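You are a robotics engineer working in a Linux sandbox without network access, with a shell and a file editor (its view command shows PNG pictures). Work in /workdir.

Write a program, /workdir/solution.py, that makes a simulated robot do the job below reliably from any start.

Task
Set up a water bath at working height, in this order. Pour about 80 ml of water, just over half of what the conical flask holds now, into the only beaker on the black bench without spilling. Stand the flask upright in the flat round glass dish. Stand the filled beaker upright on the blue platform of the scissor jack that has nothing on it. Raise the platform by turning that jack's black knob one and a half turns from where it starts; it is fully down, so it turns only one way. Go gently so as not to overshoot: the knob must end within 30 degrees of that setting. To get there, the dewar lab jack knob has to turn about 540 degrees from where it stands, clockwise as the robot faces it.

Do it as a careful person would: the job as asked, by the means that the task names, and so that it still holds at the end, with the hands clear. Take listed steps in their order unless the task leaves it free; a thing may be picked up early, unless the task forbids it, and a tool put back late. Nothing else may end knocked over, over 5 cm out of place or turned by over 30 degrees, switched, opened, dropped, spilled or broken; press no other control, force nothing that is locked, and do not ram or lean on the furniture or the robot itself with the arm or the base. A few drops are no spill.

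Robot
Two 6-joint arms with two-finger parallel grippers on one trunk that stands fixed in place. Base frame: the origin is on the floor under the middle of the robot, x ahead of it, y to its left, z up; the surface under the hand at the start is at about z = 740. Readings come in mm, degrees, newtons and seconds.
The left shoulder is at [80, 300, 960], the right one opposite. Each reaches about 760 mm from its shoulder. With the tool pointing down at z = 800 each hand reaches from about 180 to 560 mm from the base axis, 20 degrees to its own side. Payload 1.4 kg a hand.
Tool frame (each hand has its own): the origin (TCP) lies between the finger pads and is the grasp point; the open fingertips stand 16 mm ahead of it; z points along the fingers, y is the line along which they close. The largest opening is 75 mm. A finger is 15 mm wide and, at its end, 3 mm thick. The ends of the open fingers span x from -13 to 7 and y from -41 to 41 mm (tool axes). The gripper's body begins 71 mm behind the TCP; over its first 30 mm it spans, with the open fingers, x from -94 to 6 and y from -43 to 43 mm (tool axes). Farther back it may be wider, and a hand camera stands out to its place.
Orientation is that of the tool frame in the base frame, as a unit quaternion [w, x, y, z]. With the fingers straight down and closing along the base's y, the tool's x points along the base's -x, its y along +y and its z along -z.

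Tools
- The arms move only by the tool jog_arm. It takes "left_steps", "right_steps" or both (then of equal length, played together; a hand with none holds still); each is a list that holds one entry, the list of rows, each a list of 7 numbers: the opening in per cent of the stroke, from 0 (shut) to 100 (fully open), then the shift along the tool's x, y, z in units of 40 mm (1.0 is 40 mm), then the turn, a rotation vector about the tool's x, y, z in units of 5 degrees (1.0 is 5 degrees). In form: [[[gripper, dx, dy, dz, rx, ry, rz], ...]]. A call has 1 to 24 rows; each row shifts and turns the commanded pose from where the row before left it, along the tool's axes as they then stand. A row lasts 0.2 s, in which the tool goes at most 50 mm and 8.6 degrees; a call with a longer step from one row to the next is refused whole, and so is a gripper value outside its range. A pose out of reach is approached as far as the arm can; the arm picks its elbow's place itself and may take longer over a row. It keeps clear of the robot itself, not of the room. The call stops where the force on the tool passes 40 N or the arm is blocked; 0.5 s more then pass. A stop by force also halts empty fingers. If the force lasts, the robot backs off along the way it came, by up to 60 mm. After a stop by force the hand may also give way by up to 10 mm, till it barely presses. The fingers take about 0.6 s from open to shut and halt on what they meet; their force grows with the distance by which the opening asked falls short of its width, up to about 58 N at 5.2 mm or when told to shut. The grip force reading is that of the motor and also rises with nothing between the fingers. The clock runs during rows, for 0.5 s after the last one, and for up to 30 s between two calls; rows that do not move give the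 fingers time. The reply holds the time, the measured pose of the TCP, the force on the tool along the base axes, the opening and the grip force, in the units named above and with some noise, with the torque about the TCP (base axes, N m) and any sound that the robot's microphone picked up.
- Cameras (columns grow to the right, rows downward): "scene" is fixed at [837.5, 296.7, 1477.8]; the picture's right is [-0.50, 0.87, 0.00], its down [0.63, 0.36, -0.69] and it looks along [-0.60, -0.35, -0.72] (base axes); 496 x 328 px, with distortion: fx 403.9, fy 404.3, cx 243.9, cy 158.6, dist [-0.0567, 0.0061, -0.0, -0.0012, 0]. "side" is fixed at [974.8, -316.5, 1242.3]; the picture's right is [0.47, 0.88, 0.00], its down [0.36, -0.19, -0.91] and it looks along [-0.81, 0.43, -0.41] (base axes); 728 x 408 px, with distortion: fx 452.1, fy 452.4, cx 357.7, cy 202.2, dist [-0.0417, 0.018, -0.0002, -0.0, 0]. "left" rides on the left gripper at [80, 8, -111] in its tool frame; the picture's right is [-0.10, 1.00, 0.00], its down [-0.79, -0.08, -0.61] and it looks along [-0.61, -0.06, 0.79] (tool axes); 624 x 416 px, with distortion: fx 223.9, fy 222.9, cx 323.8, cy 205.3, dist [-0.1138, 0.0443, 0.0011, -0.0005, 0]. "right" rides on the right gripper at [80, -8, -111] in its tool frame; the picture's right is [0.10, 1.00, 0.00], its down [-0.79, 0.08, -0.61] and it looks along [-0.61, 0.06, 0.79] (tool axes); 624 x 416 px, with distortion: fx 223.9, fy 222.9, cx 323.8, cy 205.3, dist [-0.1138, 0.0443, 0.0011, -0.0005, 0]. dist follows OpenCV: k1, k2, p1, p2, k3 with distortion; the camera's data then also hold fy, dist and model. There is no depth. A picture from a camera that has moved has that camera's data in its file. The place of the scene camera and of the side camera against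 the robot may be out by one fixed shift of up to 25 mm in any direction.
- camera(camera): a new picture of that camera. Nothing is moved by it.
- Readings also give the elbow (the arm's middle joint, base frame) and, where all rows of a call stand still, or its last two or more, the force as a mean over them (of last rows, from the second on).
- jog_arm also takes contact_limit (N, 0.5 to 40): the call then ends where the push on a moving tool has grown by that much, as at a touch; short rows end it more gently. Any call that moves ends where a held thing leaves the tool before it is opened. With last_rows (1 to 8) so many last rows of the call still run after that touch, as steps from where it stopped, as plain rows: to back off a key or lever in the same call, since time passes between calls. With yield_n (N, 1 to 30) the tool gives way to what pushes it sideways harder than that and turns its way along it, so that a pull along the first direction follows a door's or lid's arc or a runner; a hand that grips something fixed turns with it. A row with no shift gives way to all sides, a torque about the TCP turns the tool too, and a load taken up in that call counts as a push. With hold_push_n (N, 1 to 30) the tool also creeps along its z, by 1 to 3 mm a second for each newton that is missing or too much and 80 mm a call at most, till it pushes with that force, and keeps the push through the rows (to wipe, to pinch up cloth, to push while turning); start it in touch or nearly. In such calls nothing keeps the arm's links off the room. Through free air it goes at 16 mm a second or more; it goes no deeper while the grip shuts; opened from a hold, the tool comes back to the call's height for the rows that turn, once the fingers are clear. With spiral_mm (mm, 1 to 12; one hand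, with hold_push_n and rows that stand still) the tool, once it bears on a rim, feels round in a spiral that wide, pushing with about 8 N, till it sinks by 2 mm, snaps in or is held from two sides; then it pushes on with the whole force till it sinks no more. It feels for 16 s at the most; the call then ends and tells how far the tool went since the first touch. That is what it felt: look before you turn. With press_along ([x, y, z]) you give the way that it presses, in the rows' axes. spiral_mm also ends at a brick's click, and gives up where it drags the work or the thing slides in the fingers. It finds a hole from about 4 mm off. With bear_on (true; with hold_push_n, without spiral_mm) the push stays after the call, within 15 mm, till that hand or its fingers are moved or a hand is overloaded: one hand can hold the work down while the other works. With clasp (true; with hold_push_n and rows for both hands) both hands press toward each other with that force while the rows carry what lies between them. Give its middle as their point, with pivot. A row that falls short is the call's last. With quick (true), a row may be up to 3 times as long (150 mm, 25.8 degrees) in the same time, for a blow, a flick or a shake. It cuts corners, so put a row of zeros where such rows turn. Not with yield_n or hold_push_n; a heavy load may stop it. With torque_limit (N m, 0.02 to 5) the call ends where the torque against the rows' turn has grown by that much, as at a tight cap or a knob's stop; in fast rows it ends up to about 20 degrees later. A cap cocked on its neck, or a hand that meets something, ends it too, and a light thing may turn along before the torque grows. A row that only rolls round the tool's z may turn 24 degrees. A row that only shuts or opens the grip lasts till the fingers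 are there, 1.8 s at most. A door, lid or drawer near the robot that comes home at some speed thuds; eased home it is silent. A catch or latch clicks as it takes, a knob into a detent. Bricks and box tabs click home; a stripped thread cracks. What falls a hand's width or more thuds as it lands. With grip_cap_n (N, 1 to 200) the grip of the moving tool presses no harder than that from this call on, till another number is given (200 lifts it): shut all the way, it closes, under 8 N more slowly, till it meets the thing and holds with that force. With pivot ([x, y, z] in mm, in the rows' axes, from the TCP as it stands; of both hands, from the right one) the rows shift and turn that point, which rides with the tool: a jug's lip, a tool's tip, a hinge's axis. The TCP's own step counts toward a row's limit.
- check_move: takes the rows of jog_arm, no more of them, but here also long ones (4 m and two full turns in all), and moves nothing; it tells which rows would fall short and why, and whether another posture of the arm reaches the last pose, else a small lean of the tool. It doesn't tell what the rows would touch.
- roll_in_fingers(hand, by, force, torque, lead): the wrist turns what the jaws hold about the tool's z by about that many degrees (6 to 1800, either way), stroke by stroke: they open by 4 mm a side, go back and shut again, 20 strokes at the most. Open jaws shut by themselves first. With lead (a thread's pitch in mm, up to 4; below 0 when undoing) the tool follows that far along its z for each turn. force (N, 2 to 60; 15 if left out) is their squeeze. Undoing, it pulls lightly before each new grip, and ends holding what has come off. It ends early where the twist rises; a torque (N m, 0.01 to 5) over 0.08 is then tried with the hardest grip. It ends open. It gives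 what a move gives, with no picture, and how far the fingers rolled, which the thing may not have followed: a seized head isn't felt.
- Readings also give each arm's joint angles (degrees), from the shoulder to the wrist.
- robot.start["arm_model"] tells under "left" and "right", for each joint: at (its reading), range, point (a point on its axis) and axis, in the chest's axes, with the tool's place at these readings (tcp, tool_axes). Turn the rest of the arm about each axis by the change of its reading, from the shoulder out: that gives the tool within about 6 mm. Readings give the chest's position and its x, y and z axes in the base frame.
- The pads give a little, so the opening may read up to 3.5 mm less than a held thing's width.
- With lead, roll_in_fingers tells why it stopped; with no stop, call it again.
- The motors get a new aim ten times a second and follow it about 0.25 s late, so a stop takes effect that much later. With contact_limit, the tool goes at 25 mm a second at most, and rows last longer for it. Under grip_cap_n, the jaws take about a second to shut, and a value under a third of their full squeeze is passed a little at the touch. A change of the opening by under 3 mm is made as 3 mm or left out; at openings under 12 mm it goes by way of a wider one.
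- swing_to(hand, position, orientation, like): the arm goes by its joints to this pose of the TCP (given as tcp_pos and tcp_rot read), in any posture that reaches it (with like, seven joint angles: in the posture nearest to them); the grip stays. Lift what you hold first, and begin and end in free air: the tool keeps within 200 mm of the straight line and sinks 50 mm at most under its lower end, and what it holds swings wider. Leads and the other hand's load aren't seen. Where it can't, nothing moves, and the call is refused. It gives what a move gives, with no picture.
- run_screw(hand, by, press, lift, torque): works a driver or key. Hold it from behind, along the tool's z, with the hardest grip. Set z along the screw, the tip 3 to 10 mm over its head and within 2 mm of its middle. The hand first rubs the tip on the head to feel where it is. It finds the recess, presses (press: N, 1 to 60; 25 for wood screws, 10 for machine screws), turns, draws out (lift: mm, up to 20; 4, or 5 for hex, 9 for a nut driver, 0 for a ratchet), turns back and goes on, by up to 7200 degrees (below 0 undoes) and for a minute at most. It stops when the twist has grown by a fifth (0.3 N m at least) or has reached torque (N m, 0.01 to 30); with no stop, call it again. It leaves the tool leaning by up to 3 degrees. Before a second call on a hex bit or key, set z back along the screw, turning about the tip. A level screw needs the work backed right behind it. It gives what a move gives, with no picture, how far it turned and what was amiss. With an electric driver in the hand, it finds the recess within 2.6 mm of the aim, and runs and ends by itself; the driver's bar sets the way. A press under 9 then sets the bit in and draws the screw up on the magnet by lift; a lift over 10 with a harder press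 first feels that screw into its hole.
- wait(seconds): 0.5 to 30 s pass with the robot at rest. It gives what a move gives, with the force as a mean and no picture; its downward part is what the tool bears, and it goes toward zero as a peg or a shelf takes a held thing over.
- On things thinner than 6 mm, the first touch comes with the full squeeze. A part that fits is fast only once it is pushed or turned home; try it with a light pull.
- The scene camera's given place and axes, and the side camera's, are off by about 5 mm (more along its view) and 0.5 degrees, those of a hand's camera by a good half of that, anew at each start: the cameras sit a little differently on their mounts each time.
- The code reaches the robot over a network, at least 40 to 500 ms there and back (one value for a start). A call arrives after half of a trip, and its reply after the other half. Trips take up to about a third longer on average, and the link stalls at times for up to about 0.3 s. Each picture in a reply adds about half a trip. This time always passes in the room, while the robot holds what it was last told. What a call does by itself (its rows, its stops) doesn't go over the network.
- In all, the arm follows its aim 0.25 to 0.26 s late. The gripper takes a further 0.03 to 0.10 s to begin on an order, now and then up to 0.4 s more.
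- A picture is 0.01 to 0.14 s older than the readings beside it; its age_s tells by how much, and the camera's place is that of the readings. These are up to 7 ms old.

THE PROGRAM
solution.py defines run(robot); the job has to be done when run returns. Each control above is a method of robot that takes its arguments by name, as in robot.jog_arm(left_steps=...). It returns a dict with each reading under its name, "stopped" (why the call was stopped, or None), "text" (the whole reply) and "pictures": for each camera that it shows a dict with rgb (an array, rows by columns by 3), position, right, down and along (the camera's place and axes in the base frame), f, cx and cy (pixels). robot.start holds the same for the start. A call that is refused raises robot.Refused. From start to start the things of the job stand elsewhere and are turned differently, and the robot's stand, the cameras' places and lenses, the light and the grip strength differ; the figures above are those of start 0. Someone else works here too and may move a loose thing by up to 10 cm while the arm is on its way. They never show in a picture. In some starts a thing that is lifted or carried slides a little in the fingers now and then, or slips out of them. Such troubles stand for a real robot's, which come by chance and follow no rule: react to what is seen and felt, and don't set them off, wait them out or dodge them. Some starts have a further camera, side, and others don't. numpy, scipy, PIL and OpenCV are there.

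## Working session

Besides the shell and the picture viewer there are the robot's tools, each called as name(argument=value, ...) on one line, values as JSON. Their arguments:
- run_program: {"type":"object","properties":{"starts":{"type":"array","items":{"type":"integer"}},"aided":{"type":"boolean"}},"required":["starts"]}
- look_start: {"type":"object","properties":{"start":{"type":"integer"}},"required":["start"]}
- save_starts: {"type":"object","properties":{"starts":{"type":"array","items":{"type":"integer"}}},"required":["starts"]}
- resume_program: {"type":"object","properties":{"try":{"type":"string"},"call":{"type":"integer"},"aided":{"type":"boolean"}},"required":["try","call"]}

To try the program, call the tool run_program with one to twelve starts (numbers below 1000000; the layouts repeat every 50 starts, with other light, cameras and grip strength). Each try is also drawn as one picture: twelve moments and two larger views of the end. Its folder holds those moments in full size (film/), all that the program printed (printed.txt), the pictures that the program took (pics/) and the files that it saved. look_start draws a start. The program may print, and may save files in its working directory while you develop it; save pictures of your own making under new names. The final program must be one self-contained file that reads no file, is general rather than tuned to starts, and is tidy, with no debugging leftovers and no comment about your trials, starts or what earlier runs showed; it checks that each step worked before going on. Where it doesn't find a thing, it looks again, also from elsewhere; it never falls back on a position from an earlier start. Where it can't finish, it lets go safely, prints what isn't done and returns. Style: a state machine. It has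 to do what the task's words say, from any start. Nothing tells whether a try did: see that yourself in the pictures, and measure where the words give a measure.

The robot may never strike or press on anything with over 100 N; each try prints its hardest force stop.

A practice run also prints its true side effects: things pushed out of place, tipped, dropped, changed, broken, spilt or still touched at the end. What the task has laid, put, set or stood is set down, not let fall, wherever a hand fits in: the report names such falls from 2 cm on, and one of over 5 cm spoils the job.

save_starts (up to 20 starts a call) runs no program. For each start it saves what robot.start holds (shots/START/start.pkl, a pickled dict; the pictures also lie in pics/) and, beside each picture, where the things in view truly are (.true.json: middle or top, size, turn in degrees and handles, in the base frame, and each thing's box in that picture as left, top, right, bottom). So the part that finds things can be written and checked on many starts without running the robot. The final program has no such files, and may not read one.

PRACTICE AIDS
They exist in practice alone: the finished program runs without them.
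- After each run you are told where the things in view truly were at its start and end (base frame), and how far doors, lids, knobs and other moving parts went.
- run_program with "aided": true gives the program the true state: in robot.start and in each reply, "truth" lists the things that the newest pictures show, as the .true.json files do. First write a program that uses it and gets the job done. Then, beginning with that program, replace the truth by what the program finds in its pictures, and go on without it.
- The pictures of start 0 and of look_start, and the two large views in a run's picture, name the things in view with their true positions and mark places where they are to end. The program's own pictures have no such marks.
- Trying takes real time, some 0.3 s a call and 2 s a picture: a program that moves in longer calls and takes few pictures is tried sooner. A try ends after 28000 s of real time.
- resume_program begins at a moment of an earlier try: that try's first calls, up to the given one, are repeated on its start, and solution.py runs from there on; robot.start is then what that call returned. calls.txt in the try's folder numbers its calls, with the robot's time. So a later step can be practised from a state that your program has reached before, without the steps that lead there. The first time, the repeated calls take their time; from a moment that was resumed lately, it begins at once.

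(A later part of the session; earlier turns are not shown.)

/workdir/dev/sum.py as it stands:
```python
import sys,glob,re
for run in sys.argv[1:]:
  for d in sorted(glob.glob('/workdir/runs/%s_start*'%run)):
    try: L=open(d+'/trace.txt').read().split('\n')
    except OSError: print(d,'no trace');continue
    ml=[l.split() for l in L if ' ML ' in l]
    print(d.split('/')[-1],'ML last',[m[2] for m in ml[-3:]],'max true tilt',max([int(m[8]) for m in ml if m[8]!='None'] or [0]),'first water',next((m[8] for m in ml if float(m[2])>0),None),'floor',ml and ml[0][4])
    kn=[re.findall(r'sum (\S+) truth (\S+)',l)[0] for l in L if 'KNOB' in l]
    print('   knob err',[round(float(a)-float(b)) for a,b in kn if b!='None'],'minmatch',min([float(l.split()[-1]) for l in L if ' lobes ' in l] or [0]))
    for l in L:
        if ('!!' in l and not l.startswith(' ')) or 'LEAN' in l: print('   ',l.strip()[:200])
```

run_program(starts=[130,132,133,134,135,136], aided=true)

```text
start 130: the program ran to its end; ended at 893 s after 472 calls; force stops 0; side effects: none; picture: runs/040_start130/film.png
truly, at the start (base frame, mm): conical flask middle [515.0, -221.0, 812.0], turned 97.0 degrees; lab beaker middle [304.0, 182.0, 787.0], turned -132.0 degrees; petri dish middle [338.0, -236.0, 747.0], turned 28.0 degrees; dewar lab jack top top [480.0, 50.0, 796.0], turned -90.0 degrees; dewar lab jack knob middle [383.0, 50.0, 768.0], turned to -0.0 degrees (shut 0.0, open 5040.0); lid middle [540.0, 410.0, 829.0], turned -90.0 degrees; soapy water tray middle [528.0, -350.0, 761.0], turned -90.0 degrees; silica sand jar middle [540.0, 410.0, 786.0], turned -90.0 degrees; lid middle [540.0, 490.0, 829.0], turned -90.0 degrees; front organiser lid middle [647.0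, 327.0, 896.0], turned to -0.0 degrees (shut 0.0, open 100.0); silica gel jar middle [540.0, 490.0, 786.0], turned -90.0 degrees; wiping cloth middle [357.0, 528.0, 741.0], its own corners [[234.0, 654.0, 741.0], [230.0, 415.0, 741.0], [471.0, 408.0, 741.0], [476.0, 647.0, 741.0]], 100% lying open; dewar lab jack thrust collar middle [390.0, 50.0, 768.0], slid to -0.0 (shut -2.0, open 70.0); dewar lab jack platform middle [480.0, 50.0, 793.0], slid to -0.0 (shut 0.0, open 126.0); dewar lab jack lower inner arm middle [436.0, 50.0, 764.0], turned to -0.0 degrees (shut -2.0, open 62.0); lab thermometer middle [260.0, -500.0, 745.0], turned -90.0 degrees
truly, at the end (base frame, mm): conical flask middle [339.0, -238.0, 824.0], turned 72.0 degrees; lab beaker middle [487.0, 50.0, 857.0], turned -86.0 degrees; petri dish middle [339.0, -238.0, 747.0], turned 25.0 degrees; dewar lab jack top top [483.0, 49.0, 809.0], turned -90.0 degrees; dewar lab jack knob middle [387.0, 49.0, 775.0], turned to 539.5 degrees (shut 0.0, open 5040.0); lid middle [540.0, 410.0, 829.0], turned -90.0 degrees; front organiser lid middle [647.0, 327.0, 896.0], turned to -0.0 degrees (shut 0.0, open 100.0); second organiser lid middle [704.0, 327.0, 896.0], turned to -0.0 degrees (shut 0.0, open 100.0); soapy water tray middle [528.0, -350.0, 761.0], turned -90.0 degrees; slit foam collar middle [715.0, -336.0, 907.0]; foam pad middle [712.0, -334.0, 882.0]; ultrasonic cleaner lid middle [712.0, -346.0, 867.0], turned to -0.0 degrees (shut 0.0, open 100.0); wiping cloth middle [357.0, 528.0, 741.0], its own corners [[234.0, 654.0, 741.0], [230.0, 415.0, 741.0], [471.0, 408.0, 741.0], [476.0, 647.0, 741.0]], 100% lying open; third organiser lid middle [761.0, 327.0, 896.0], turned to -0.0 degrees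 (shut 0.0, open 100.0); marker pen middle [330.0, -550.0, 749.0], turned -90.0 degrees; lab thermometer middle [260.0, -500.0, 745.0], turned -90.0 degrees
truly, parts that move: dewar lab jack knob turns from 0 (shut) to 5040 (open) degrees: -0 at the start, -0 to 539.5 on the way, 539.5 at the end; front organiser lid turns from 0 (shut) to 100 (open) degrees: -0 at the start, -0 to -0 on the way, -0 at the end; dewar lab jack thrust collar slides from -2 (shut) to 70 (open) mm: -0 at the start, -0 to 6.8 on the way, 6.8 at the end; dewar lab jack platform slides from 0 (shut) to 126 (open) mm: -0 at the start, -0 to 13.5 on the way, 13.5 at the end; dewar lab jack lower inner arm turns from -2 (shut) to 62 (open) degrees: -0 at the start, -0 to 2.4 on the way, 2.4 at the end; second organiser lid turns from 0 (shut) to 100 (open) degrees: -0 at the start, -0 to -0 on the way, -0 at the end; dewar lab jack upper outer arm turns from -2 (shut) to 62 (open) degrees: -0 at the start, -0 to 4.8 on the way, 4.8 at the end; dewar lab jack lower outer arm turns from -2 (shut) to 62 (open) degrees: -0 at the start, -0 to 4.8 on the way, 4.8 at the end

start 132: the program ran to its end; ended at 681 s after 460 calls; force stops 0; side effects: none; picture: runs/040_start132/film.png
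truly, at the start (base frame, mm): conical flask middle [549.0, -236.0, 812.0], turned 109.0 degrees; lab beaker middle [538.0, 225.0, 787.0], turned 126.0 degrees; petri dish middle [406.0, -212.0, 747.0], turned -83.0 degrees; dewar lab jack top top [530.0, 0.0, 796.0], turned -90.0 degrees; dewar lab jack knob middle [433.0, 0.0, 768.0], turned to -0.0 degrees (shut 0.0, open 5040.0); lid middle [590.0, 360.0, 829.0], turned -90.0 degrees; silica sand jar middle [590.0, 360.0, 786.0], turned -90.0 degrees; wiping cloth middle [407.0, 478.0, 741.0], its own corners [[284.0, 604.0, 741.0], [280.0, 365.0, 741.0], [521.0, 358.0, 741.0], [526.0, 597.0, 741.0]], 100% lying open; lid middle [590.0, 440.0, 829.0], turned -90.0 degrees; soapy water tray middle [578.0, -400.0, 761.0], turned -90.0 degrees; silica gel jar middle [590.0, 440.0, 786.0], turned -90.0 degrees; front organiser lid middle [697.0, 277.0, 896.0], turned to -0.0 degrees (shut 0.0, open 100.0); lab thermometer middle [310.0, -550.0, 745.0], turned -90.0 degrees; dewar lab jack thrust collar middle [440.0, 0.0, 768.0], slid to -0.0 (shut -2.0, open 70.0); dewar lab jack lower inner arm middle [486.0, 0.0, 764.0], turned to -0.0 degrees (shut -2.0, open 62.0); marker pen middle [380.0, -600.0, 749.0], turned -90.0 degrees
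truly, at the end (base frame, mm): conical flask middle [405.0, -214.0, 824.0], turned 116.0 degrees; lab beaker middle [530.0, -1.0, 857.0], turned 103.0 degrees; petri dish middle [405.0, -214.0, 747.0], turned -84.0 degrees; dewar lab jack top top [531.0, 0.0, 809.0], turned -90.0 degrees; dewar lab jack knob middle [434.0, 0.0, 775.0], turned to 538.9 degrees (shut 0.0, open 5040.0); lid middle [590.0, 360.0, 829.0], turned -90.0 degrees; lid middle [590.0, 440.0, 829.0], turned -90.0 degrees; front organiser lid middle [697.0, 277.0, 896.0], turned to -0.0 degrees (shut 0.0, open 100.0); silica sand jar middle [590.0, 360.0, 786.0], turned -90.0 degrees; silica gel jar middle [590.0, 440.0, 786.0], turned -90.0 degrees; wiping cloth middle [407.0, 478.0, 741.0], its own corners [[284.0, 604.0, 741.0], [280.0, 365.0, 741.0], [521.0, 358.0, 741.0], [526.0, 597.0, 741.0]], 100% lying open; soapy water tray middle [578.0, -400.0, 761.0], turned -90.0 degrees; second organiser lid middle [754.0, 277.0, 896.0], turned to -0.0 degrees (shut 0.0, open 100.0); slit foam collar middle [765.0, -386.0, 907.0]; foam pad middle [762.0, -384.0, 882.0]; ultrasonic cleaner lid middle [762.0, -396.0, 867.0], turned to -0.0 degrees (shut 0.0, open 100.0)
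truly, parts that move: dewar lab jack knob turns from 0 (shut) to 5040 (open) degrees: -0 at the start, -0 to 538.9 on the way, 538.9 at the end; front organiser lid turns from 0 (shut) to 100 (open) degrees: -0 at the start, -0 to -0 on the way, -0 at the end; dewar lab jack thrust collar slides from -2 (shut) to 70 (open) mm: -0 at the start, -0 to 6.8 on the way, 6.8 at the end; dewar lab jack lower inner arm turns from -2 (shut) to 62 (open) degrees: -0 at the start, -0 to 2.4 on the way, 2.4 at the end; second organiser lid turns from 0 (shut) to 100 (open) degrees: -0 at the start, -0 to -0 on the way, -0 at the end; dewar lab jack platform slides from 0 (shut) to 126 (open) mm: -0 at the start, -0 to 13.5 on the way, 13.5 at the end; dewar lab jack upper outer arm turns from -2 (shut) to 62 (open) degrees: -0 at the start, -0 to 4.8 on the way, 4.8 at the end; dewar lab jack lower outer arm turns from -2 (shut) to 62 (open) degrees: -0 at the start, -0 to 4.8 on the way, 4.8 at the end

start 133: the program ran to its end; ended at 831 s after 457 calls; force stops 0; side effects: none; picture: runs/040_start133/film.png
truly, at the start (base frame, mm): conical flask middle [572.0, -223.0, 812.0], turned 100.0 degrees; lab beaker middle [523.0, 170.0, 787.0], turned -107.0 degrees; petri dish middle [448.0, -360.0, 747.0], turned -29.0 degrees; dewar lab jack top top [530.0, 0.0, 796.0], turned -90.0 degrees; dewar lab jack knob middle [433.0, 0.0, 768.0], turned to -0.0 degrees (shut 0.0, open 5040.0); lid middle [590.0, 360.0, 829.0], turned -90.0 degrees; silica sand jar middle [590.0, 360.0, 786.0], turned -90.0 degrees; wiping cloth middle [407.0, 478.0, 741.0], its own corners [[284.0, 604.0, 741.0], [280.0, 365.0, 741.0], [521.0, 358.0, 741.0], [526.0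, 597.0, 741.0]], 100% lying open; lid middle [590.0, 440.0, 829.0], turned -90.0 degrees; soapy water tray middle [578.0, -400.0, 761.0], turned -90.0 degrees; front organiser lid middle [697.0, 277.0, 896.0], turned to -0.0 degrees (shut 0.0, open 100.0); lab thermometer middle [310.0, -550.0, 745.0], turned -90.0 degrees; dewar lab jack thrust collar middle [440.0, 0.0, 768.0], slid to -0.0 (shut -2.0, open 70.0); marker pen middle [380.0, -600.0, 749.0], turned -90.0 degrees; dewar lab jack lower inner arm middle [486.0, 0.0, 764.0], turned to -0.0 degrees (shut -2.0, open 62.0); dewar lab jack platform middle [530.0, 0.0, 793.0], slid to -0.0 (shut 0.0, open 126.0)
truly, at the end (base frame, mm): conical flask middle [451.0, -361.0, 824.0], turned 82.0 degrees; lab beaker middle [532.0, -1.0, 857.0], turned -113.0 degrees; petri dish middle [451.0, -361.0, 747.0], turned -33.0 degrees; dewar lab jack top top [531.0, 0.0, 809.0], turned -90.0 degrees; dewar lab jack knob middle [435.0, -1.0, 775.0], turned to 538.6 degrees (shut 0.0, open 5040.0); lid middle [590.0, 360.0, 829.0], turned -90.0 degrees; lid middle [590.0, 440.0, 829.0], turned -90.0 degrees; front organiser lid middle [697.0, 277.0, 896.0], turned to -0.0 degrees (shut 0.0, open 100.0); silica sand jar middle [590.0, 360.0, 786.0], turned -90.0 degrees; wiping cloth middle [407.0, 478.0, 741.0], its own corners [[284.0, 604.0, 741.0], [280.0, 365.0, 741.0], [521.0, 358.0, 741.0], [526.0, 597.0, 741.0]], 100% lying open; soapy water tray middle [578.0, -400.0, 761.0], turned -90.0 degrees; second organiser lid middle [754.0, 277.0, 896.0], turned to -0.0 degrees (shut 0.0, open 100.0); slit foam collar middle [765.0, -386.0, 907.0]; foam pad middle [762.0, -384.0, 882.0]; lab thermometer middle [310.0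, -550.0, 745.0], turned -90.0 degrees; ultrasonic cleaner lid middle [762.0, -396.0, 867.0], turned to -0.0 degrees (shut 0.0, open 100.0)
truly, parts that move: dewar lab jack knob turns from 0 (shut) to 5040 (open) degrees: -0 at the start, -0 to 538.6 on the way, 538.6 at the end; front organiser lid turns from 0 (shut) to 100 (open) degrees: -0 at the start, -0 to -0 on the way, -0 at the end; dewar lab jack thrust collar slides from -2 (shut) to 70 (open) mm: -0 at the start, -0 to 6.8 on the way, 6.8 at the end; dewar lab jack lower inner arm turns from -2 (shut) to 62 (open) degrees: -0 at the start, -0 to 2.4 on the way, 2.4 at the end; dewar lab jack platform slides from 0 (shut) to 126 (open) mm: -0 at the start, -0 to 13.5 on the way, 13.5 at the end; second organiser lid turns from 0 (shut) to 100 (open) degrees: -0 at the start, -0 to -0 on the way, -0 at the end; dewar lab jack upper outer arm turns from -2 (shut) to 62 (open) degrees: -0 at the start, -0 to 4.8 on the way, 4.8 at the end; dewar lab jack lower outer arm turns from -2 (shut) to 62 (open) degrees: -0 at the start, -0 to 4.8 on the way, 4.8 at the end

start 134: the program ran to its end; ended at 787 s after 445 calls; force stops 0; side effects: none; picture: runs/040_start134/film.png
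truly, at the start (base frame, mm): conical flask middle [521.0, -202.0, 812.0], turned 21.0 degrees; lab beaker middle [305.0, 212.0, 787.0], turned -37.0 degrees; petri dish middle [401.0, -306.0, 747.0], turned -93.0 degrees; dewar lab jack top top [480.0, 0.0, 796.0], turned -90.0 degrees; dewar lab jack knob middle [383.0, 0.0, 768.0], turned to -0.0 degrees (shut 0.0, open 5040.0); lid middle [540.0, 360.0, 829.0], turned -90.0 degrees; silica sand jar middle [540.0, 360.0, 786.0], turned -90.0 degrees; lid middle [540.0, 440.0, 829.0], turned -90.0 degrees; soapy water tray middle [528.0, -400.0, 761.0], turned -90.0 degrees; silica gel jar middle [540.0, 440.0, 786.0], turned -90.0 degrees; wiping cloth middle [357.0, 478.0, 741.0], its own corners [[234.0, 604.0, 741.0], [230.0, 365.0, 741.0], [471.0, 358.0, 741.0], [476.0, 597.0, 741.0]], 100% lying open; front organiser lid middle [647.0, 277.0, 896.0], turned to -0.0 degrees (shut 0.0, open 100.0); second organiser lid middle [704.0, 277.0, 896.0], turned to -0.0 degrees (shut 0.0, open 100.0); ultrasonic cleaner start key middle [704.0, -293.0, 815.0], slid to -0.0 (shut 0.0, open 2.0); dewar lab jack thrust collar middle [390.0, 0.0, 768.0], slid to -0.0 (shut -2.0, open 70.0); dewar lab jack platform middle [480.0, 0.0, 793.0], slid to -0.0 (shut 0.0, open 126.0)
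truly, at the end (base frame, mm): conical flask middle [402.0, -306.0, 824.0], turned 9.0 degrees; lab beaker middle [481.0, -2.0, 857.0], turned 9.0 degrees; petri dish middle [402.0, -306.0, 747.0], turned -95.0 degrees; dewar lab jack top top [482.0, 0.0, 809.0], turned -90.0 degrees; dewar lab jack knob middle [386.0, -1.0, 775.0], turned to 538.8 degrees (shut 0.0, open 5040.0); lid middle [540.0, 360.0, 829.0], turned -90.0 degrees; lid middle [540.0, 440.0, 829.0], turned -90.0 degrees; front organiser lid middle [647.0, 277.0, 896.0], turned to -0.0 degrees (shut 0.0, open 100.0); silica sand jar middle [540.0, 360.0, 786.0], turned -90.0 degrees; silica gel jar middle [540.0, 440.0, 786.0], turned -90.0 degrees; slit foam collar middle [715.0, -386.0, 907.0]; soapy water tray middle [528.0, -400.0, 761.0], turned -90.0 degrees; second organiser lid middle [704.0, 277.0, 896.0], turned to -0.0 degrees (shut 0.0, open 100.0); foam pad middle [712.0, -384.0, 882.0]; ultrasonic cleaner lid middle [712.0, -396.0, 867.0], turned to -0.0 degrees (shut 0.0, open 100.0); wiping cloth middle [357.0, 478.0, 741.0], its own corners [[234.0, 604.0, 741.0], [230.0, 365.0, 741.0], [471.0, 358.0, 741.0], [476.0, 597.0, 741.0]], 100% lying open
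truly, parts that move: dewar lab jack knob turns from 0 (shut) to 5040 (open) degrees: -0 at the start, -0 to 538.8 on the way, 538.8 at the end; front organiser lid turns from 0 (shut) to 100 (open) degrees: -0 at the start, -0 to -0 on the way, -0 at the end; second organiser lid turns from 0 (shut) to 100 (open) degrees: -0 at the start, -0 to -0 on the way, -0 at the end; ultrasonic cleaner start key slides from 0 (shut) to 2 (open) mm: -0 at the start, -0 to -0 on the way, -0 at the end; dewar lab jack thrust collar slides from -2 (shut) to 70 (open) mm: -0 at the start, -0 to 6.8 on the way, 6.8 at the end; dewar lab jack platform slides from 0 (shut) to 126 (open) mm: -0 at the start, -0 to 13.5 on the way, 13.5 at the end; dewar lab jack lower inner arm turns from -2 (shut) to 62 (open) degrees: -0 at the start, -0 to 2.4 on the way, 2.4 at the end; dewar lab jack upper outer arm turns from -2 (shut) to 62 (open) degrees: -0 at the start, -0 to 4.8 on the way, 4.8 at the end

start 135: the program ran to its end; ended at 807 s after 457 calls; force stops 0; side effects: none; picture: runs/040_start135/film.png
truly, at the start (base frame, mm): conical flask middle [585.0, -187.0, 812.0], turned 118.0 degrees; lab beaker middle [501.0, 306.0, 787.0], turned 179.0 degrees; petri dish middle [386.0, -293.0, 747.0], turned 82.0 degrees; dewar lab jack top top [530.0, 0.0, 796.0], turned -90.0 degrees; dewar lab jack knob middle [433.0, 0.0, 768.0], turned to -0.0 degrees (shut 0.0, open 5040.0); lid middle [590.0, 360.0, 829.0], turned -90.0 degrees; silica sand jar middle [590.0, 360.0, 786.0], turned -90.0 degrees; wiping cloth middle [407.0, 478.0, 741.0], its own corners [[284.0, 604.0, 741.0], [280.0, 365.0, 741.0], [521.0, 358.0, 741.0], [526.0, 597.0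, 741.0]], 100% lying open; soapy water tray middle [578.0, -400.0, 761.0], turned -90.0 degrees; lid middle [590.0, 440.0, 829.0], turned -90.0 degrees; silica gel jar middle [590.0, 440.0, 786.0], turned -90.0 degrees; front organiser lid middle [697.0, 277.0, 896.0], turned to -0.0 degrees (shut 0.0, open 100.0); lab thermometer middle [310.0, -550.0, 745.0], turned -90.0 degrees; dewar lab jack thrust collar middle [440.0, 0.0, 768.0], slid to -0.0 (shut -2.0, open 70.0); dewar lab jack lower inner arm middle [486.0, 0.0, 764.0], turned to -0.0 degrees (shut -2.0, open 62.0); marker pen middle [380.0, -600.0, 749.0], turned -90.0 degrees
truly, at the end (base frame, mm): conical flask middle [388.0, -294.0, 824.0], turned 105.0 degrees; lab beaker middle [533.0, -5.0, 857.0], turned 145.0 degrees; petri dish middle [388.0, -294.0, 747.0], turned 81.0 degrees; dewar lab jack top top [529.0, 0.0, 809.0], turned -90.0 degrees; dewar lab jack knob middle [433.0, 0.0, 775.0], turned to 538.4 degrees (shut 0.0, open 5040.0); lid middle [590.0, 360.0, 829.0], turned -90.0 degrees; lid middle [590.0, 440.0, 829.0], turned -90.0 degrees; front organiser lid middle [697.0, 277.0, 896.0], turned to -0.0 degrees (shut 0.0, open 100.0); silica sand jar middle [590.0, 360.0, 786.0], turned -90.0 degrees; soapy water tray middle [578.0, -400.0, 761.0], turned -90.0 degrees; silica gel jar middle [590.0, 440.0, 786.0], turned -90.0 degrees; wiping cloth middle [407.0, 478.0, 741.0], its own corners [[284.0, 604.0, 741.0], [280.0, 365.0, 741.0], [521.0, 358.0, 741.0], [526.0, 597.0, 741.0]], 100% lying open; slit foam collar middle [765.0, -386.0, 907.0]; second organiser lid middle [754.0, 277.0, 896.0], turned to -0.0 degrees (shut 0.0, open 100.0); foam pad middle [762.0, -384.0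, 882.0]; lab thermometer middle [310.0, -550.0, 745.0], turned -90.0 degrees
truly, parts that move: dewar lab jack knob turns from 0 (shut) to 5040 (open) degrees: -0 at the start, -0 to 538.4 on the way, 538.4 at the end; front organiser lid turns from 0 (shut) to 100 (open) degrees: -0 at the start, -0 to -0 on the way, -0 at the end; dewar lab jack thrust collar slides from -2 (shut) to 70 (open) mm: -0 at the start, -0 to 6.8 on the way, 6.8 at the end; dewar lab jack lower inner arm turns from -2 (shut) to 62 (open) degrees: -0 at the start, -0 to 2.4 on the way, 2.4 at the end; second organiser lid turns from 0 (shut) to 100 (open) degrees: -0 at the start, -0 to -0 on the way, -0 at the end; dewar lab jack platform slides from 0 (shut) to 126 (open) mm: -0 at the start, -0 to 13.5 on the way, 13.5 at the end; dewar lab jack upper outer arm turns from -2 (shut) to 62 (open) degrees: -0 at the start, -0 to 4.8 on the way, 4.8 at the end; dewar lab jack lower outer arm turns from -2 (shut) to 62 (open) degrees: -0 at the start, -0 to 4.8 on the way, 4.8 at the end

start 136: the program ran to its end; ended at 704 s after 393 calls; force stops 0; side effects: none; picture: runs/040_start136/film.png
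truly, at the start (base frame, mm): conical flask middle [545.0, -232.0, 812.0], turned -170.0 degrees; lab beaker middle [388.0, 228.0, 787.0], turned -163.0 degrees; petri dish middle [361.0, -258.0, 747.0], turned -71.0 degrees; dewar lab jack top top [530.0, 0.0, 796.0], turned -90.0 degrees; dewar lab jack knob middle [433.0, 0.0, 768.0], turned to -0.0 degrees (shut 0.0, open 5040.0); lid middle [590.0, 360.0, 829.0], turned -90.0 degrees; silica sand jar middle [590.0, 360.0, 786.0], turned -90.0 degrees; wiping cloth middle [407.0, 478.0, 741.0], its own corners [[284.0, 604.0, 741.0], [280.0, 365.0, 741.0], [521.0, 358.0, 741.0], [526.0, 597.0, 741.0]], 100% lying open; lid middle [590.0, 440.0, 829.0], turned -90.0 degrees; soapy water tray middle [578.0, -400.0, 761.0], turned -90.0 degrees; silica gel jar middle [590.0, 440.0, 786.0], turned -90.0 degrees; front organiser lid middle [697.0, 277.0, 896.0], turned to -0.0 degrees (shut 0.0, open 100.0); lab thermometer middle [310.0, -550.0, 745.0], turned -90.0 degrees; dewar lab jack thrust collar middle [440.0, 0.0, 768.0], slid to -0.0 (shut -2.0, open 70.0); marker pen middle [380.0, -600.0, 749.0], turned -90.0 degrees; dewar lab jack upper inner arm middle [498.0, 0.0, 779.0], turned to -0.0 degrees (shut -2.0, open 62.0)
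truly, at the end (base frame, mm): conical flask middle [361.0, -258.0, 824.0], turned -170.0 degrees; lab beaker middle [533.0, 0.0, 857.0], turned -144.0 degrees; petri dish middle [361.0, -258.0, 747.0], turned -73.0 degrees; dewar lab jack top top [532.0, 0.0, 809.0], turned -90.0 degrees; dewar lab jack knob middle [436.0, -1.0, 775.0], turned to 539.2 degrees (shut 0.0, open 5040.0); lid middle [590.0, 360.0, 829.0], turned -90.0 degrees; lid middle [590.0, 440.0, 829.0], turned -90.0 degrees; front organiser lid middle [697.0, 277.0, 896.0], turned to -0.0 degrees (shut 0.0, open 100.0); silica sand jar middle [590.0, 360.0, 786.0], turned -90.0 degrees; soapy water tray middle [578.0, -400.0, 761.0], turned -90.0 degrees; silica gel jar middle [590.0, 440.0, 786.0], turned -90.0 degrees; wiping cloth middle [407.0, 478.0, 741.0], its own corners [[284.0, 604.0, 741.0], [280.0, 365.0, 741.0], [521.0, 358.0, 741.0], [526.0, 597.0, 741.0]], 100% lying open; slit foam collar middle [765.0, -386.0, 907.0]; second organiser lid middle [754.0, 277.0, 896.0], turned to -0.0 degrees (shut 0.0, open 100.0); foam pad middle [762.0, -384.0, 882.0]; lab thermometer middle [310.0, -550.0, 745.0], turned -90.0 degrees
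truly, parts that move: dewar lab jack knob turns from 0 (shut) to 5040 (open) degrees: -0 at the start, -0 to 539.2 on the way, 539.2 at the end; front organiser lid turns from 0 (shut) to 100 (open) degrees: -0 at the start, -0 to -0 on the way, -0 at the end; dewar lab jack thrust collar slides from -2 (shut) to 70 (open) mm: -0 at the start, -0 to 6.8 on the way, 6.8 at the end; dewar lab jack upper inner arm turns from -2 (shut) to 62 (open) degrees: -0 at the start, -0 to 4.8 on the way, 4.8 at the end; second organiser lid turns from 0 (shut) to 100 (open) degrees: -0 at the start, -0 to -0 on the way, -0 at the end; dewar lab jack platform slides from 0 (shut) to 126 (open) mm: -0 at the start, -0 to 13.5 on the way, 13.5 at the end; dewar lab jack lower inner arm turns from -2 (shut) to 62 (open) degrees: -0 at the start, -0 to 2.4 on the way, 2.4 at the end; dewar lab jack upper outer arm turns from -2 (shut) to 62 (open) degrees: -0 at the start, -0 to 4.8 on the way, 4.8 at the end
```

```bash
cd /workdir; python3 dev/sum.py 040 | grep -v "knob err" | cut -c1-190
```

```text
040_start130 ML last ['84.5', '85.4', '84.5'] max true tilt 90 first water 83 floor 2.75
    351 LEAN m 1.14 [ 326.17 -239.95  751.5 ] [0. 3. 0.] true 1
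040_start132 ML last ['81.0', '81.0', '81.0'] max true tilt 90 first water 84 floor 4.50
    356 LEAN m 1.11 [ 396.09 -213.17  751.5 ] [0. 2. 0.] true 0
040_start133 ML last ['77.5', '77.5', '76.6'] max true tilt 89 first water 83 floor 3.50
    388 LEAN m 1.03 [ 450.3  -364.25  751.5 ] [0. 2. 0.] true 0
040_start134 ML last ['80.1', '81.0', '81.0'] max true tilt 89 first water 83 floor 3.00
    295 LEAN m 1.16 [ 405.64 -311.86  751.5 ] [-1.  2.  0.] true 0
040_start135 ML last ['79.3', '79.3', '79.3'] max true tilt 89 first water 83 floor 3.25
    406 LEAN m 1.08 [ 381.5  -300.39  751.5 ] [0. 1. 0.] true 1
040_start136 ML last ['85.4', '85.4', '84.5'] max true tilt 90 first water 83 floor 1.50
    332 LEAN m 1.12 [ 350.32 -264.12  751.5 ] [-1.  1.  0.] true 0
```

run_program(starts=[138,139,140,141,142,143], aided=true)

```text
start 138: the program ran to its end; ended at 860 s after 485 calls; force stops 0; side effects: none; picture: runs/041_start138/film.png
truly, at the start (base frame, mm): conical flask middle [606.0, -218.0, 812.0], turned 97.0 degrees; lab beaker middle [443.0, 261.0, 787.0], turned 137.0 degrees; petri dish middle [315.0, -207.0, 747.0], turned -89.0 degrees; dewar lab jack top top [530.0, 0.0, 796.0], turned -90.0 degrees; dewar lab jack knob middle [433.0, 0.0, 768.0], turned to -0.0 degrees (shut 0.0, open 5040.0); lid middle [590.0, 360.0, 829.0], turned -90.0 degrees; silica sand jar middle [590.0, 360.0, 786.0], turned -90.0 degrees; wiping cloth middle [407.0, 478.0, 741.0], its own corners [[284.0, 604.0, 741.0], [280.0, 365.0, 741.0], [521.0, 358.0, 741.0], [526.0, 597.0, 741.0]], 100% lying open; lid middle [590.0, 440.0, 829.0], turned -90.0 degrees; soapy water tray middle [578.0, -400.0, 761.0], turned -90.0 degrees; silica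 gel jar middle [590.0, 440.0, 786.0], turned -90.0 degrees; front organiser lid middle [697.0, 277.0, 896.0], turned to -0.0 degrees (shut 0.0, open 100.0); lab thermometer middle [310.0, -550.0, 745.0], turned -90.0 degrees; dewar lab jack thrust collar middle [440.0, 0.0, 768.0], slid to -0.0 (shut -2.0, open 70.0); marker pen middle [380.0, -600.0, 749.0], turned -90.0 degrees; dewar lab jack lower inner arm middle [486.0, 0.0, 764.0], turned to -0.0 degrees (shut -2.0, open 62.0)
truly, at the end (base frame, mm): conical flask middle [316.0, -209.0, 824.0], turned 98.0 degrees; lab beaker middle [530.0, -3.0, 857.0], turned 140.0 degrees; petri dish middle [316.0, -209.0, 747.0], turned -91.0 degrees; dewar lab jack top top [527.0, 0.0, 809.0], turned -90.0 degrees; dewar lab jack knob middle [431.0, 0.0, 775.0], turned to 539.2 degrees (shut 0.0, open 5040.0); lid middle [590.0, 360.0, 829.0], turned -90.0 degrees; lid middle [590.0, 440.0, 829.0], turned -90.0 degrees; front organiser lid middle [697.0, 277.0, 896.0], turned to -0.0 degrees (shut 0.0, open 100.0); silica sand jar middle [590.0, 360.0, 786.0], turned -90.0 degrees; silica gel jar middle [590.0, 440.0, 786.0], turned -90.0 degrees; wiping cloth middle [407.0, 478.0, 741.0], its own corners [[284.0, 604.0, 741.0], [280.0, 365.0, 741.0], [521.0, 358.0, 741.0], [526.0, 597.0, 741.0]], 100% lying open; soapy water tray middle [578.0, -400.0, 761.0], turned -90.0 degrees; second organiser lid middle [754.0, 277.0, 896.0], turned to -0.0 degrees (shut 0.0, open 100.0); slit foam collar middle [765.0, -386.0, 907.0]; foam pad middle [762.0, -384.0, 882.0]; ultrasonic cleaner lid middle [762.0, -396.0, 867.0], turned to -0.0 degrees (shut 0.0, open 100.0)
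truly, parts that move: dewar lab jack knob turns from 0 (shut) to 5040 (open) degrees: -0 at the start, -0 to 539.2 on the way, 539.2 at the end; front organiser lid turns from 0 (shut) to 100 (open) degrees: -0 at the start, -0 to -0 on the way, -0 at the end; dewar lab jack thrust collar slides from -2 (shut) to 70 (open) mm: -0 at the start, -0 to 6.8 on the way, 6.8 at the end; dewar lab jack lower inner arm turns from -2 (shut) to 62 (open) degrees: -0 at the start, -0 to 2.4 on the way, 2.4 at the end; second organiser lid turns from 0 (shut) to 100 (open) degrees: -0 at the start, -0 to -0 on the way, -0 at the end; dewar lab jack platform slides from 0 (shut) to 126 (open) mm: -0 at the start, -0 to 13.5 on the way, 13.5 at the end; dewar lab jack upper outer arm turns from -2 (shut) to 62 (open) degrees: -0 at the start, -0 to 4.8 on the way, 4.8 at the end; dewar lab jack lower outer arm turns from -2 (shut) to 62 (open) degrees: -0 at the start, -0 to 4.8 on the way, 4.8 at the end

start 139: the program ran to its end; ended at 632 s after 400 calls; force stops 0; side effects: none; picture: runs/041_start139/film.png
truly, at the start (base frame, mm): conical flask middle [527.0, -269.0, 812.0], turned -59.0 degrees; lab beaker middle [328.0, 82.0, 787.0], turned 160.0 degrees; petri dish middle [407.0, -271.0, 747.0], turned 83.0 degrees; dewar lab jack top top [480.0, -50.0, 796.0], turned -90.0 degrees; dewar lab jack knob middle [383.0, -50.0, 768.0], turned to -0.0 degrees (shut 0.0, open 5040.0); lid middle [540.0, 310.0, 829.0], turned -90.0 degrees; lid middle [540.0, 390.0, 829.0], turned -90.0 degrees; silica sand jar middle [540.0, 310.0, 786.0], turned -90.0 degrees; wiping cloth middle [357.0, 428.0, 741.0], its own corners [[234.0, 554.0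, 741.0], [230.0, 315.0, 741.0], [471.0, 308.0, 741.0], [476.0, 547.0, 741.0]], 100% lying open; silica gel jar middle [540.0, 390.0, 786.0], turned -90.0 degrees; soapy water tray middle [528.0, -450.0, 761.0], turned -90.0 degrees; front organiser lid middle [647.0, 227.0, 896.0], turned to -0.0 degrees (shut 0.0, open 100.0); dewar lab jack thrust collar middle [390.0, -50.0, 768.0], slid to -0.0 (shut -2.0, open 70.0); dewar lab jack platform middle [480.0, -50.0, 793.0], slid to -0.0 (shut 0.0, open 126.0); dewar lab jack lower inner arm middle [436.0, -50.0, 764.0], turned to -0.0 degrees (shut -2.0, open 62.0); dewar lab jack upper outer arm middle [512.0, -50.0, 779.0], turned to -0.0 degrees (shut -2.0, open 62.0)
truly, at the end (base frame, mm): conical flask middle [409.0, -269.0, 824.0], turned -62.0 degrees; lab beaker middle [485.0, -51.0, 857.0], turned -160.0 degrees; petri dish middle [409.0, -270.0, 747.0], turned 83.0 degrees; dewar lab jack top top [480.0, -50.0, 809.0], turned -90.0 degrees; dewar lab jack knob middle [384.0, -50.0, 775.0], turned to 540.1 degrees (shut 0.0, open 5040.0); lid middle [540.0, 390.0, 829.0], turned -90.0 degrees; lid middle [540.0, 310.0, 829.0], turned -90.0 degrees; front organiser lid middle [647.0, 227.0, 896.0], turned to -0.0 degrees (shut 0.0, open 100.0); silica sand jar middle [540.0, 310.0, 786.0], turned -90.0 degrees; soapy water tray middle [528.0, -450.0, 761.0], turned -90.0 degrees; slit foam collar middle [715.0, -436.0, 907.0]; wiping cloth middle [357.0, 428.0, 741.0], its own corners [[234.0, 554.0, 741.0], [230.0, 315.0, 741.0], [471.0, 308.0, 741.0], [476.0, 547.0, 741.0]], 100% lying open; foam pad middle [712.0, -434.0, 882.0]; second organiser lid middle [704.0, 227.0, 896.0], turned to -0.0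 degrees (shut 0.0, open 100.0); ultrasonic cleaner lid middle [712.0, -446.0, 867.0], turned to -0.0 degrees (shut 0.0, open 100.0); ultrasonic cleaner start key middle [704.0, -343.0, 815.0], slid to -0.0 (shut 0.0, open 2.0)
truly, parts that move: dewar lab jack knob turns from 0 (shut) to 5040 (open) degrees: -0 at the start, -0 to 540.1 on the way, 540.1 at the end; front organiser lid turns from 0 (shut) to 100 (open) degrees: -0 at the start, -0 to -0 on the way, -0 at the end; dewar lab jack thrust collar slides from -2 (shut) to 70 (open) mm: -0 at the start, -0 to 6.8 on the way, 6.8 at the end; dewar lab jack platform slides from 0 (shut) to 126 (open) mm: -0 at the start, -0 to 13.5 on the way, 13.5 at the end; dewar lab jack lower inner arm turns from -2 (shut) to 62 (open) degrees: -0 at the start, -0 to 2.4 on the way, 2.4 at the end; dewar lab jack upper outer arm turns from -2 (shut) to 62 (open) degrees: -0 at the start, -0 to 4.9 on the way, 4.9 at the end; second organiser lid turns from 0 (shut) to 100 (open) degrees: -0 at the start, -0 to -0 on the way, -0 at the end; dewar lab jack lower outer arm turns from -2 (shut) to 62 (open) degrees: -0 at the start, -0 to 4.9 on the way, 4.9 at the end

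start 140: the program ran to its end; ended at 3423 s after 2736 calls; force stops 0; side effects: flask tipped; flask is still touched; picture: runs/041_start140/film.png
truly, at the start (base frame, mm): conical flask middle [506.0, -237.0, 812.0], turned -154.0 degrees; lab beaker middle [275.0, 112.0, 787.0], turned -79.0 degrees; petri dish middle [363.0, -352.0, 747.0], turned -105.0 degrees; dewar lab jack top top [480.0, -50.0, 796.0], turned -90.0 degrees; dewar lab jack knob middle [383.0, -50.0, 768.0], turned to -0.0 degrees (shut 0.0, open 5040.0); lid middle [540.0, 310.0, 829.0], turned -90.0 degrees; lid middle [540.0, 390.0, 829.0], turned -90.0 degrees; silica sand jar middle [540.0, 310.0, 786.0], turned -90.0 degrees; wiping cloth middle [357.0, 428.0, 741.0], its own corners [[234.0, 554.0, 741.0], [230.0, 315.0, 741.0], [471.0, 308.0, 741.0], [476.0, 547.0, 741.0]], 100% lying open; silica gel jar middle [540.0, 390.0, 786.0], turned -90.0 degrees; soapy water tray middle [528.0, -450.0, 761.0], turned -90.0 degrees; front organiser lid middle [647.0, 227.0, 896.0], turned to -0.0 degrees (shut 0.0, open 100.0); dewar lab jack thrust collar middle [390.0, -50.0, 768.0], slid to -0.0 (shut -2.0, open 70.0); dewar lab jack platform middle [480.0, -50.0, 793.0], slid to -0.0 (shut 0.0, open 126.0); dewar lab jack lower inner arm middle [436.0, -50.0, 764.0], turned to -0.0 degrees (shut -2.0, open 62.0); dewar lab jack upper outer arm middle [512.0, -50.0, 779.0], turned to -0.0 degrees (shut -2.0, open 62.0)
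truly, at the end (base frame, mm): conical flask middle [299.0, 48.0, 932.0], turned -109.0 degrees; lab beaker middle [275.0, 112.0, 787.0], turned -79.0 degrees; petri dish middle [363.0, -352.0, 747.0], turned -105.0 degrees; dewar lab jack top top [480.0, -50.0, 796.0], turned -90.0 degrees; dewar lab jack knob middle [383.0, -50.0, 768.0], turned to -0.0 degrees (shut 0.0, open 5040.0); dewar lab jack thrust collar middle [390.0, -50.0, 768.0], slid to -0.0 (shut -2.0, open 70.0); dewar lab jack upper inner arm middle [448.0, -50.0, 779.0], turned to -0.0 degrees (shut -2.0, open 62.0); dewar lab jack lower inner arm middle [436.0, -50.0, 764.0], turned to -0.0 degrees (shut -2.0, open 62.0); lid middle [540.0, 310.0, 829.0], turned -90.0 degrees; dewar lab jack platform middle [480.0, -50.0, 793.0], slid to -0.0 (shut 0.0, open 126.0); dewar lab jack upper outer arm middle [512.0, -50.0, 779.0], turned to -0.0 degrees (shut -2.0, open 62.0); dewar lab jack middle [480.0, -50.0, 748.0], turned -90.0 degrees; front organiser lid middle [647.0, 227.0, 896.0], turned to -0.0 degrees (shut 0.0, open 100.0); silica sand jar middle [540.0, 310.0, 786.0], turned -90.0 degrees; dewar lab jack lower outer arm middle [524.0, -50.0, 764.0], turned to -0.0 degrees (shut -2.0, open 62.0); wiping cloth middle [357.0, 428.0, 741.0], its own corners [[234.0, 554.0, 741.0], [230.0, 315.0, 741.0], [471.0, 308.0, 741.0], [476.0, 547.0, 741.0]], 100% lying open
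truly, parts that move: dewar lab jack knob turns from 0 (shut) to 5040 (open) degrees: -0 at the start, -0 to -0 on the way, -0 at the end; front organiser lid turns from 0 (shut) to 100 (open) degrees: -0 at the start, -0 to -0 on the way, -0 at the end; dewar lab jack thrust collar slides from -2 (shut) to 70 (open) mm: -0 at the start, -0 to -0 on the way, -0 at the end; dewar lab jack platform slides from 0 (shut) to 126 (open) mm: -0 at the start, -0 to -0 on the way, -0 at the end; dewar lab jack lower inner arm turns from -2 (shut) to 62 (open) degrees: -0 at the start, -0 to -0 on the way, -0 at the end; dewar lab jack upper outer arm turns from -2 (shut) to 62 (open) degrees: -0 at the start, -0 to -0 on the way, -0 at the end; second organiser lid turns from 0 (shut) to 100 (open) degrees: -0 at the start, -0 to -0 on the way, -0 at the end; dewar lab jack lower outer arm turns from -2 (shut) to 62 (open) degrees: -0 at the start, -0 to -0 on the way, -0 at the end
Trouble: the water does not run
Trouble: the water does not run
Trouble: the water does not run
Trouble: the water does not run
Trouble: the water does not run
Trouble: the water does not run
Trouble: the water does not run
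Trouble: the water does not run
Trouble: there is no free way for the flask
Trouble: there is no free way for the flask
Trouble: there is no free way for the flask
Not done: pouring 80 ml into the beaker
Not done: standing the flask in the dish
Not done: standing the beaker on the jack
Not done: turning the knob

start 141: the program ran to its end; ended at 774 s after 425 calls; force stops 0; side effects: none; picture: runs/041_start141/film.png
truly, at the start (base frame, mm): conical flask middle [566.0, -227.0, 812.0], turned 63.0 degrees; lab beaker middle [412.0, 246.0, 787.0], turned -83.0 degrees; petri dish middle [332.0, -288.0, 747.0], turned 56.0 degrees; dewar lab jack top top [530.0, 0.0, 796.0], turned -90.0 degrees; dewar lab jack knob middle [433.0, 0.0, 768.0], turned to -0.0 degrees (shut 0.0, open 5040.0); lid middle [590.0, 360.0, 829.0], turned -90.0 degrees; silica sand jar middle [590.0, 360.0, 786.0], turned -90.0 degrees; wiping cloth middle [407.0, 478.0, 741.0], its own corners [[284.0, 604.0, 741.0], [280.0, 365.0, 741.0], [521.0, 358.0, 741.0], [526.0, 597.0, 741.0]], 100% lying open; lid middle [590.0, 440.0, 829.0], turned -90.0 degrees; soapy water tray middle [578.0, -400.0, 761.0], turned -90.0 degrees; silica gel jar middle [590.0, 440.0, 786.0], turned -90.0 degrees; front organiser lid middle [697.0, 277.0, 896.0], turned to -0.0 degrees (shut 0.0, open 100.0); lab thermometer middle [310.0, -550.0, 745.0], turned -90.0 degrees; dewar lab jack thrust collar middle [440.0, 0.0, 768.0], slid to -0.0 (shut -2.0, open 70.0); marker pen middle [380.0, -600.0, 749.0], turned -90.0 degrees; dewar lab jack upper inner arm middle [498.0, 0.0, 779.0], turned to -0.0 degrees (shut -2.0, open 62.0)
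truly, at the end (base frame, mm): conical flask middle [335.0, -289.0, 824.0], turned 30.0 degrees; lab beaker middle [529.0, 1.0, 857.0], turned -73.0 degrees; petri dish middle [335.0, -289.0, 747.0], turned 55.0 degrees; dewar lab jack top top [531.0, 0.0, 809.0], turned -90.0 degrees; dewar lab jack knob middle [435.0, 0.0, 775.0], turned to 538.8 degrees (shut 0.0, open 5040.0); lid middle [590.0, 360.0, 829.0], turned -90.0 degrees; lid middle [590.0, 440.0, 829.0], turned -90.0 degrees; front organiser lid middle [697.0, 277.0, 896.0], turned to -0.0 degrees (shut 0.0, open 100.0); silica sand jar middle [590.0, 360.0, 786.0], turned -90.0 degrees; silica gel jar middle [590.0, 440.0, 786.0], turned -90.0 degrees; soapy water tray middle [578.0, -400.0, 761.0], turned -90.0 degrees; wiping cloth middle [407.0, 478.0, 741.0], its own corners [[284.0, 604.0, 741.0], [280.0, 365.0, 741.0], [521.0, 358.0, 741.0], [526.0, 597.0, 741.0]], 100% lying open; slit foam collar middle [765.0, -386.0, 907.0]; second organiser lid middle [754.0, 277.0, 896.0], turned to -0.0 degrees (shut 0.0, open 100.0); foam pad middle [762.0, -384.0, 882.0]; lab thermometer middle [310.0, -550.0, 745.0], turned -90.0 degrees
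truly, parts that move: dewar lab jack knob turns from 0 (shut) to 5040 (open) degrees: -0 at the start, -0 to 538.8 on the way, 538.8 at the end; front organiser lid turns from 0 (shut) to 100 (open) degrees: -0 at the start, -0 to -0 on the way, -0 at the end; dewar lab jack thrust collar slides from -2 (shut) to 70 (open) mm: -0 at the start, -0 to 6.8 on the way, 6.8 at the end; dewar lab jack upper inner arm turns from -2 (shut) to 62 (open) degrees: -0 at the start, -0 to 4.8 on the way, 4.8 at the end; second organiser lid turns from 0 (shut) to 100 (open) degrees: -0 at the start, -0 to -0 on the way, -0 at the end; dewar lab jack platform slides from 0 (shut) to 126 (open) mm: -0 at the start, -0 to 13.5 on the way, 13.5 at the end; dewar lab jack lower inner arm turns from -2 (shut) to 62 (open) degrees: -0 at the start, -0 to 2.4 on the way, 2.4 at the end; dewar lab jack upper outer arm turns from -2 (shut) to 62 (open) degrees: -0 at the start, -0 to 4.8 on the way, 4.8 at the end

start 142: the program ran to its end; ended at 653 s after 407 calls; force stops 0; side effects: none; picture: runs/041_start142/film.png
truly, at the start (base frame, mm): conical flask middle [604.0, -164.0, 812.0], turned -83.0 degrees; lab beaker middle [427.0, 249.0, 787.0], turned 68.0 degrees; petri dish middle [442.0, -182.0, 747.0], turned 5.0 degrees; dewar lab jack top top [580.0, 50.0, 796.0], turned -90.0 degrees; dewar lab jack knob middle [483.0, 50.0, 768.0], turned to -0.0 degrees (shut 0.0, open 5040.0); lab thermometer middle [360.0, -500.0, 745.0], turned -90.0 degrees; lid middle [640.0, 410.0, 829.0], turned -90.0 degrees; soapy water tray middle [628.0, -350.0, 761.0], turned -90.0 degrees; wiping cloth middle [457.0, 528.0, 741.0], its own corners [[334.0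, 654.0, 741.0], [330.0, 415.0, 741.0], [571.0, 408.0, 741.0], [576.0, 647.0, 741.0]], 100% lying open; silica sand jar middle [640.0, 410.0, 786.0], turned -90.0 degrees; marker pen middle [430.0, -550.0, 749.0], turned -90.0 degrees; dewar lab jack thrust collar middle [490.0, 50.0, 768.0], slid to -0.0 (shut -2.0, open 70.0); dewar lab jack lower inner arm middle [536.0, 50.0, 764.0], turned to -0.0 degrees (shut -2.0, open 62.0); dewar lab jack upper inner arm middle [548.0, 50.0, 779.0], turned to -0.0 degrees (shut -2.0, open 62.0); lid middle [640.0, 490.0, 829.0], turned -90.0 degrees; dewar lab jack platform middle [580.0, 50.0, 793.0], slid to -0.0 (shut 0.0, open 126.0)
truly, at the end (base frame, mm): conical flask middle [443.0, -184.0, 824.0], turned -81.0 degrees; lab beaker middle [582.0, 48.0, 857.0], turned 81.0 degrees; petri dish middle [443.0, -183.0, 747.0], turned 3.0 degrees; dewar lab jack top top [581.0, 50.0, 809.0], turned -90.0 degrees; dewar lab jack knob middle [485.0, 49.0, 775.0], turned to 538.8 degrees (shut 0.0, open 5040.0); lid middle [640.0, 410.0, 829.0], turned -90.0 degrees; lid middle [640.0, 490.0, 829.0], turned -90.0 degrees; silica sand jar middle [640.0, 410.0, 786.0], turned -90.0 degrees; front organiser lid middle [747.0, 327.0, 896.0], turned to -0.0 degrees (shut 0.0, open 100.0); wiping cloth middle [457.0, 528.0, 741.0], its own corners [[334.0, 654.0, 741.0], [330.0, 415.0, 741.0], [571.0, 408.0, 741.0], [576.0, 647.0, 741.0]], 100% lying open; lab thermometer middle [360.0, -500.0, 745.0], turned -90.0 degrees; marker pen middle [430.0, -550.0, 749.0], turned -90.0 degrees; soapy water tray middle [628.0, -350.0, 761.0], turned -90.0 degrees; second organiser lid middle [804.0, 327.0, 896.0], turned to -0.0 degrees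 (shut 0.0, open 100.0); dewar lab jack thrust collar middle [492.0, 49.0, 775.0], slid to 6.8 (shut -2.0, open 70.0); dewar lab jack platform middle [581.0, 50.0, 807.0], slid to 13.5 (shut 0.0, open 126.0)
truly, parts that move: dewar lab jack knob turns from 0 (shut) to 5040 (open) degrees: -0 at the start, -0 to 538.8 on the way, 538.8 at the end; dewar lab jack thrust collar slides from -2 (shut) to 70 (open) mm: -0 at the start, -0 to 6.8 on the way, 6.8 at the end; dewar lab jack lower inner arm turns from -2 (shut) to 62 (open) degrees: -0 at the start, -0 to 2.4 on the way, 2.4 at the end; dewar lab jack upper inner arm turns from -2 (shut) to 62 (open) degrees: -0 at the start, -0 to 4.8 on the way, 4.8 at the end; dewar lab jack platform slides from 0 (shut) to 126 (open) mm: -0 at the start, -0 to 13.5 on the way, 13.5 at the end; dewar lab jack upper outer arm turns from -2 (shut) to 62 (open) degrees: -0 at the start, -0 to 4.8 on the way, 4.8 at the end; dewar lab jack lower outer arm turns from -2 (shut) to 62 (open) degrees: -0 at the start, -0 to 4.8 on the way, 4.8 at the end; front organiser lid turns from 0 (shut) to 100 (open) degrees: -0 at the start, -0 to -0 on the way, -0 at the end

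start 143: the program ran to its end; ended at 723 s after 414 calls; force stops 0; side effects: none; picture: runs/041_start143/film.png
truly, at the start (base frame, mm): conical flask middle [595.0, -235.0, 812.0], turned -91.0 degrees; lab beaker middle [427.0, 254.0, 787.0], turned -60.0 degrees; petri dish middle [454.0, -231.0, 747.0], turned 53.0 degrees; dewar lab jack top top [530.0, 0.0, 796.0], turned -90.0 degrees; dewar lab jack knob middle [433.0, 0.0, 768.0], turned to -0.0 degrees (shut 0.0, open 5040.0); lid middle [590.0, 360.0, 829.0], turned -90.0 degrees; wiping cloth middle [407.0, 478.0, 741.0], its own corners [[284.0, 604.0, 741.0], [280.0, 365.0, 741.0], [521.0, 358.0, 741.0], [526.0, 597.0, 741.0]], 100% lying open; silica sand jar middle [590.0, 360.0, 786.0], turned -90.0 degrees; soapy water tray middle [578.0, -400.0, 761.0], turned -90.0 degrees; lid middle [590.0, 440.0, 829.0], turned -90.0 degrees; silica gel jar middle [590.0, 440.0, 786.0], turned -90.0 degrees; front organiser lid middle [697.0, 277.0, 896.0], turned to -0.0 degrees (shut 0.0, open 100.0); lab thermometer middle [310.0, -550.0, 745.0], turned -90.0 degrees; dewar lab jack thrust collar middle [440.0, 0.0, 768.0], slid to -0.0 (shut -2.0, open 70.0); marker pen middle [380.0, -600.0, 749.0], turned -90.0 degrees; dewar lab jack lower inner arm middle [486.0, 0.0, 764.0], turned to -0.0 degrees (shut -2.0, open 62.0)
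truly, at the end (base frame, mm): conical flask middle [454.0, -232.0, 824.0], turned -69.0 degrees; lab beaker middle [529.0, 1.0, 857.0], turned -55.0 degrees; petri dish middle [454.0, -232.0, 747.0], turned 52.0 degrees; dewar lab jack top top [526.0, 0.0, 809.0], turned -90.0 degrees; dewar lab jack knob middle [430.0, 0.0, 775.0], turned to 539.7 degrees (shut 0.0, open 5040.0); lid middle [590.0, 360.0, 829.0], turned -90.0 degrees; lid middle [590.0, 440.0, 829.0], turned -90.0 degrees; front organiser lid middle [697.0, 277.0, 896.0], turned to -0.0 degrees (shut 0.0, open 100.0); silica sand jar middle [590.0, 360.0, 786.0], turned -90.0 degrees; silica gel jar middle [590.0, 440.0, 786.0], turned -90.0 degrees; wiping cloth middle [407.0, 478.0, 741.0], its own corners [[284.0, 604.0, 741.0], [280.0, 365.0, 741.0], [521.0, 358.0, 741.0], [526.0, 597.0, 741.0]], 100% lying open; soapy water tray middle [578.0, -400.0, 761.0], turned -90.0 degrees; slit foam collar middle [765.0, -386.0, 907.0]; second organiser lid middle [754.0, 277.0, 896.0], turned to -0.0 degrees (shut 0.0, open 100.0); foam pad middle [762.0, -384.0, 882.0]; ultrasonic cleaner lid middle [762.0, -396.0, 867.0], turned to -0.0 degrees (shut 0.0, open 100.0)
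truly, parts that move: dewar lab jack knob turns from 0 (shut) to 5040 (open) degrees: -0 at the start, -0 to 539.7 on the way, 539.7 at the end; front organiser lid turns from 0 (shut) to 100 (open) degrees: -0 at the start, -0 to -0 on the way, -0 at the end; dewar lab jack thrust collar slides from -2 (shut) to 70 (open) mm: -0 at the start, -0 to 6.8 on the way, 6.8 at the end; dewar lab jack lower inner arm turns from -2 (shut) to 62 (open) degrees: -0 at the start, -0 to 2.4 on the way, 2.4 at the end; dewar lab jack platform slides from 0 (shut) to 126 (open) mm: -0 at the start, -0 to 13.5 on the way, 13.5 at the end; second organiser lid turns from 0 (shut) to 100 (open) degrees: -0 at the start, -0 to -0 on the way, -0 at the end; dewar lab jack upper outer arm turns from -2 (shut) to 62 (open) degrees: -0 at the start, -0 to 4.8 on the way, 4.8 at the end; dewar lab jack lower outer arm turns from -2 (shut) to 62 (open) degrees: -0 at the start, -0 to 4.8 on the way, 4.8 at the end
```

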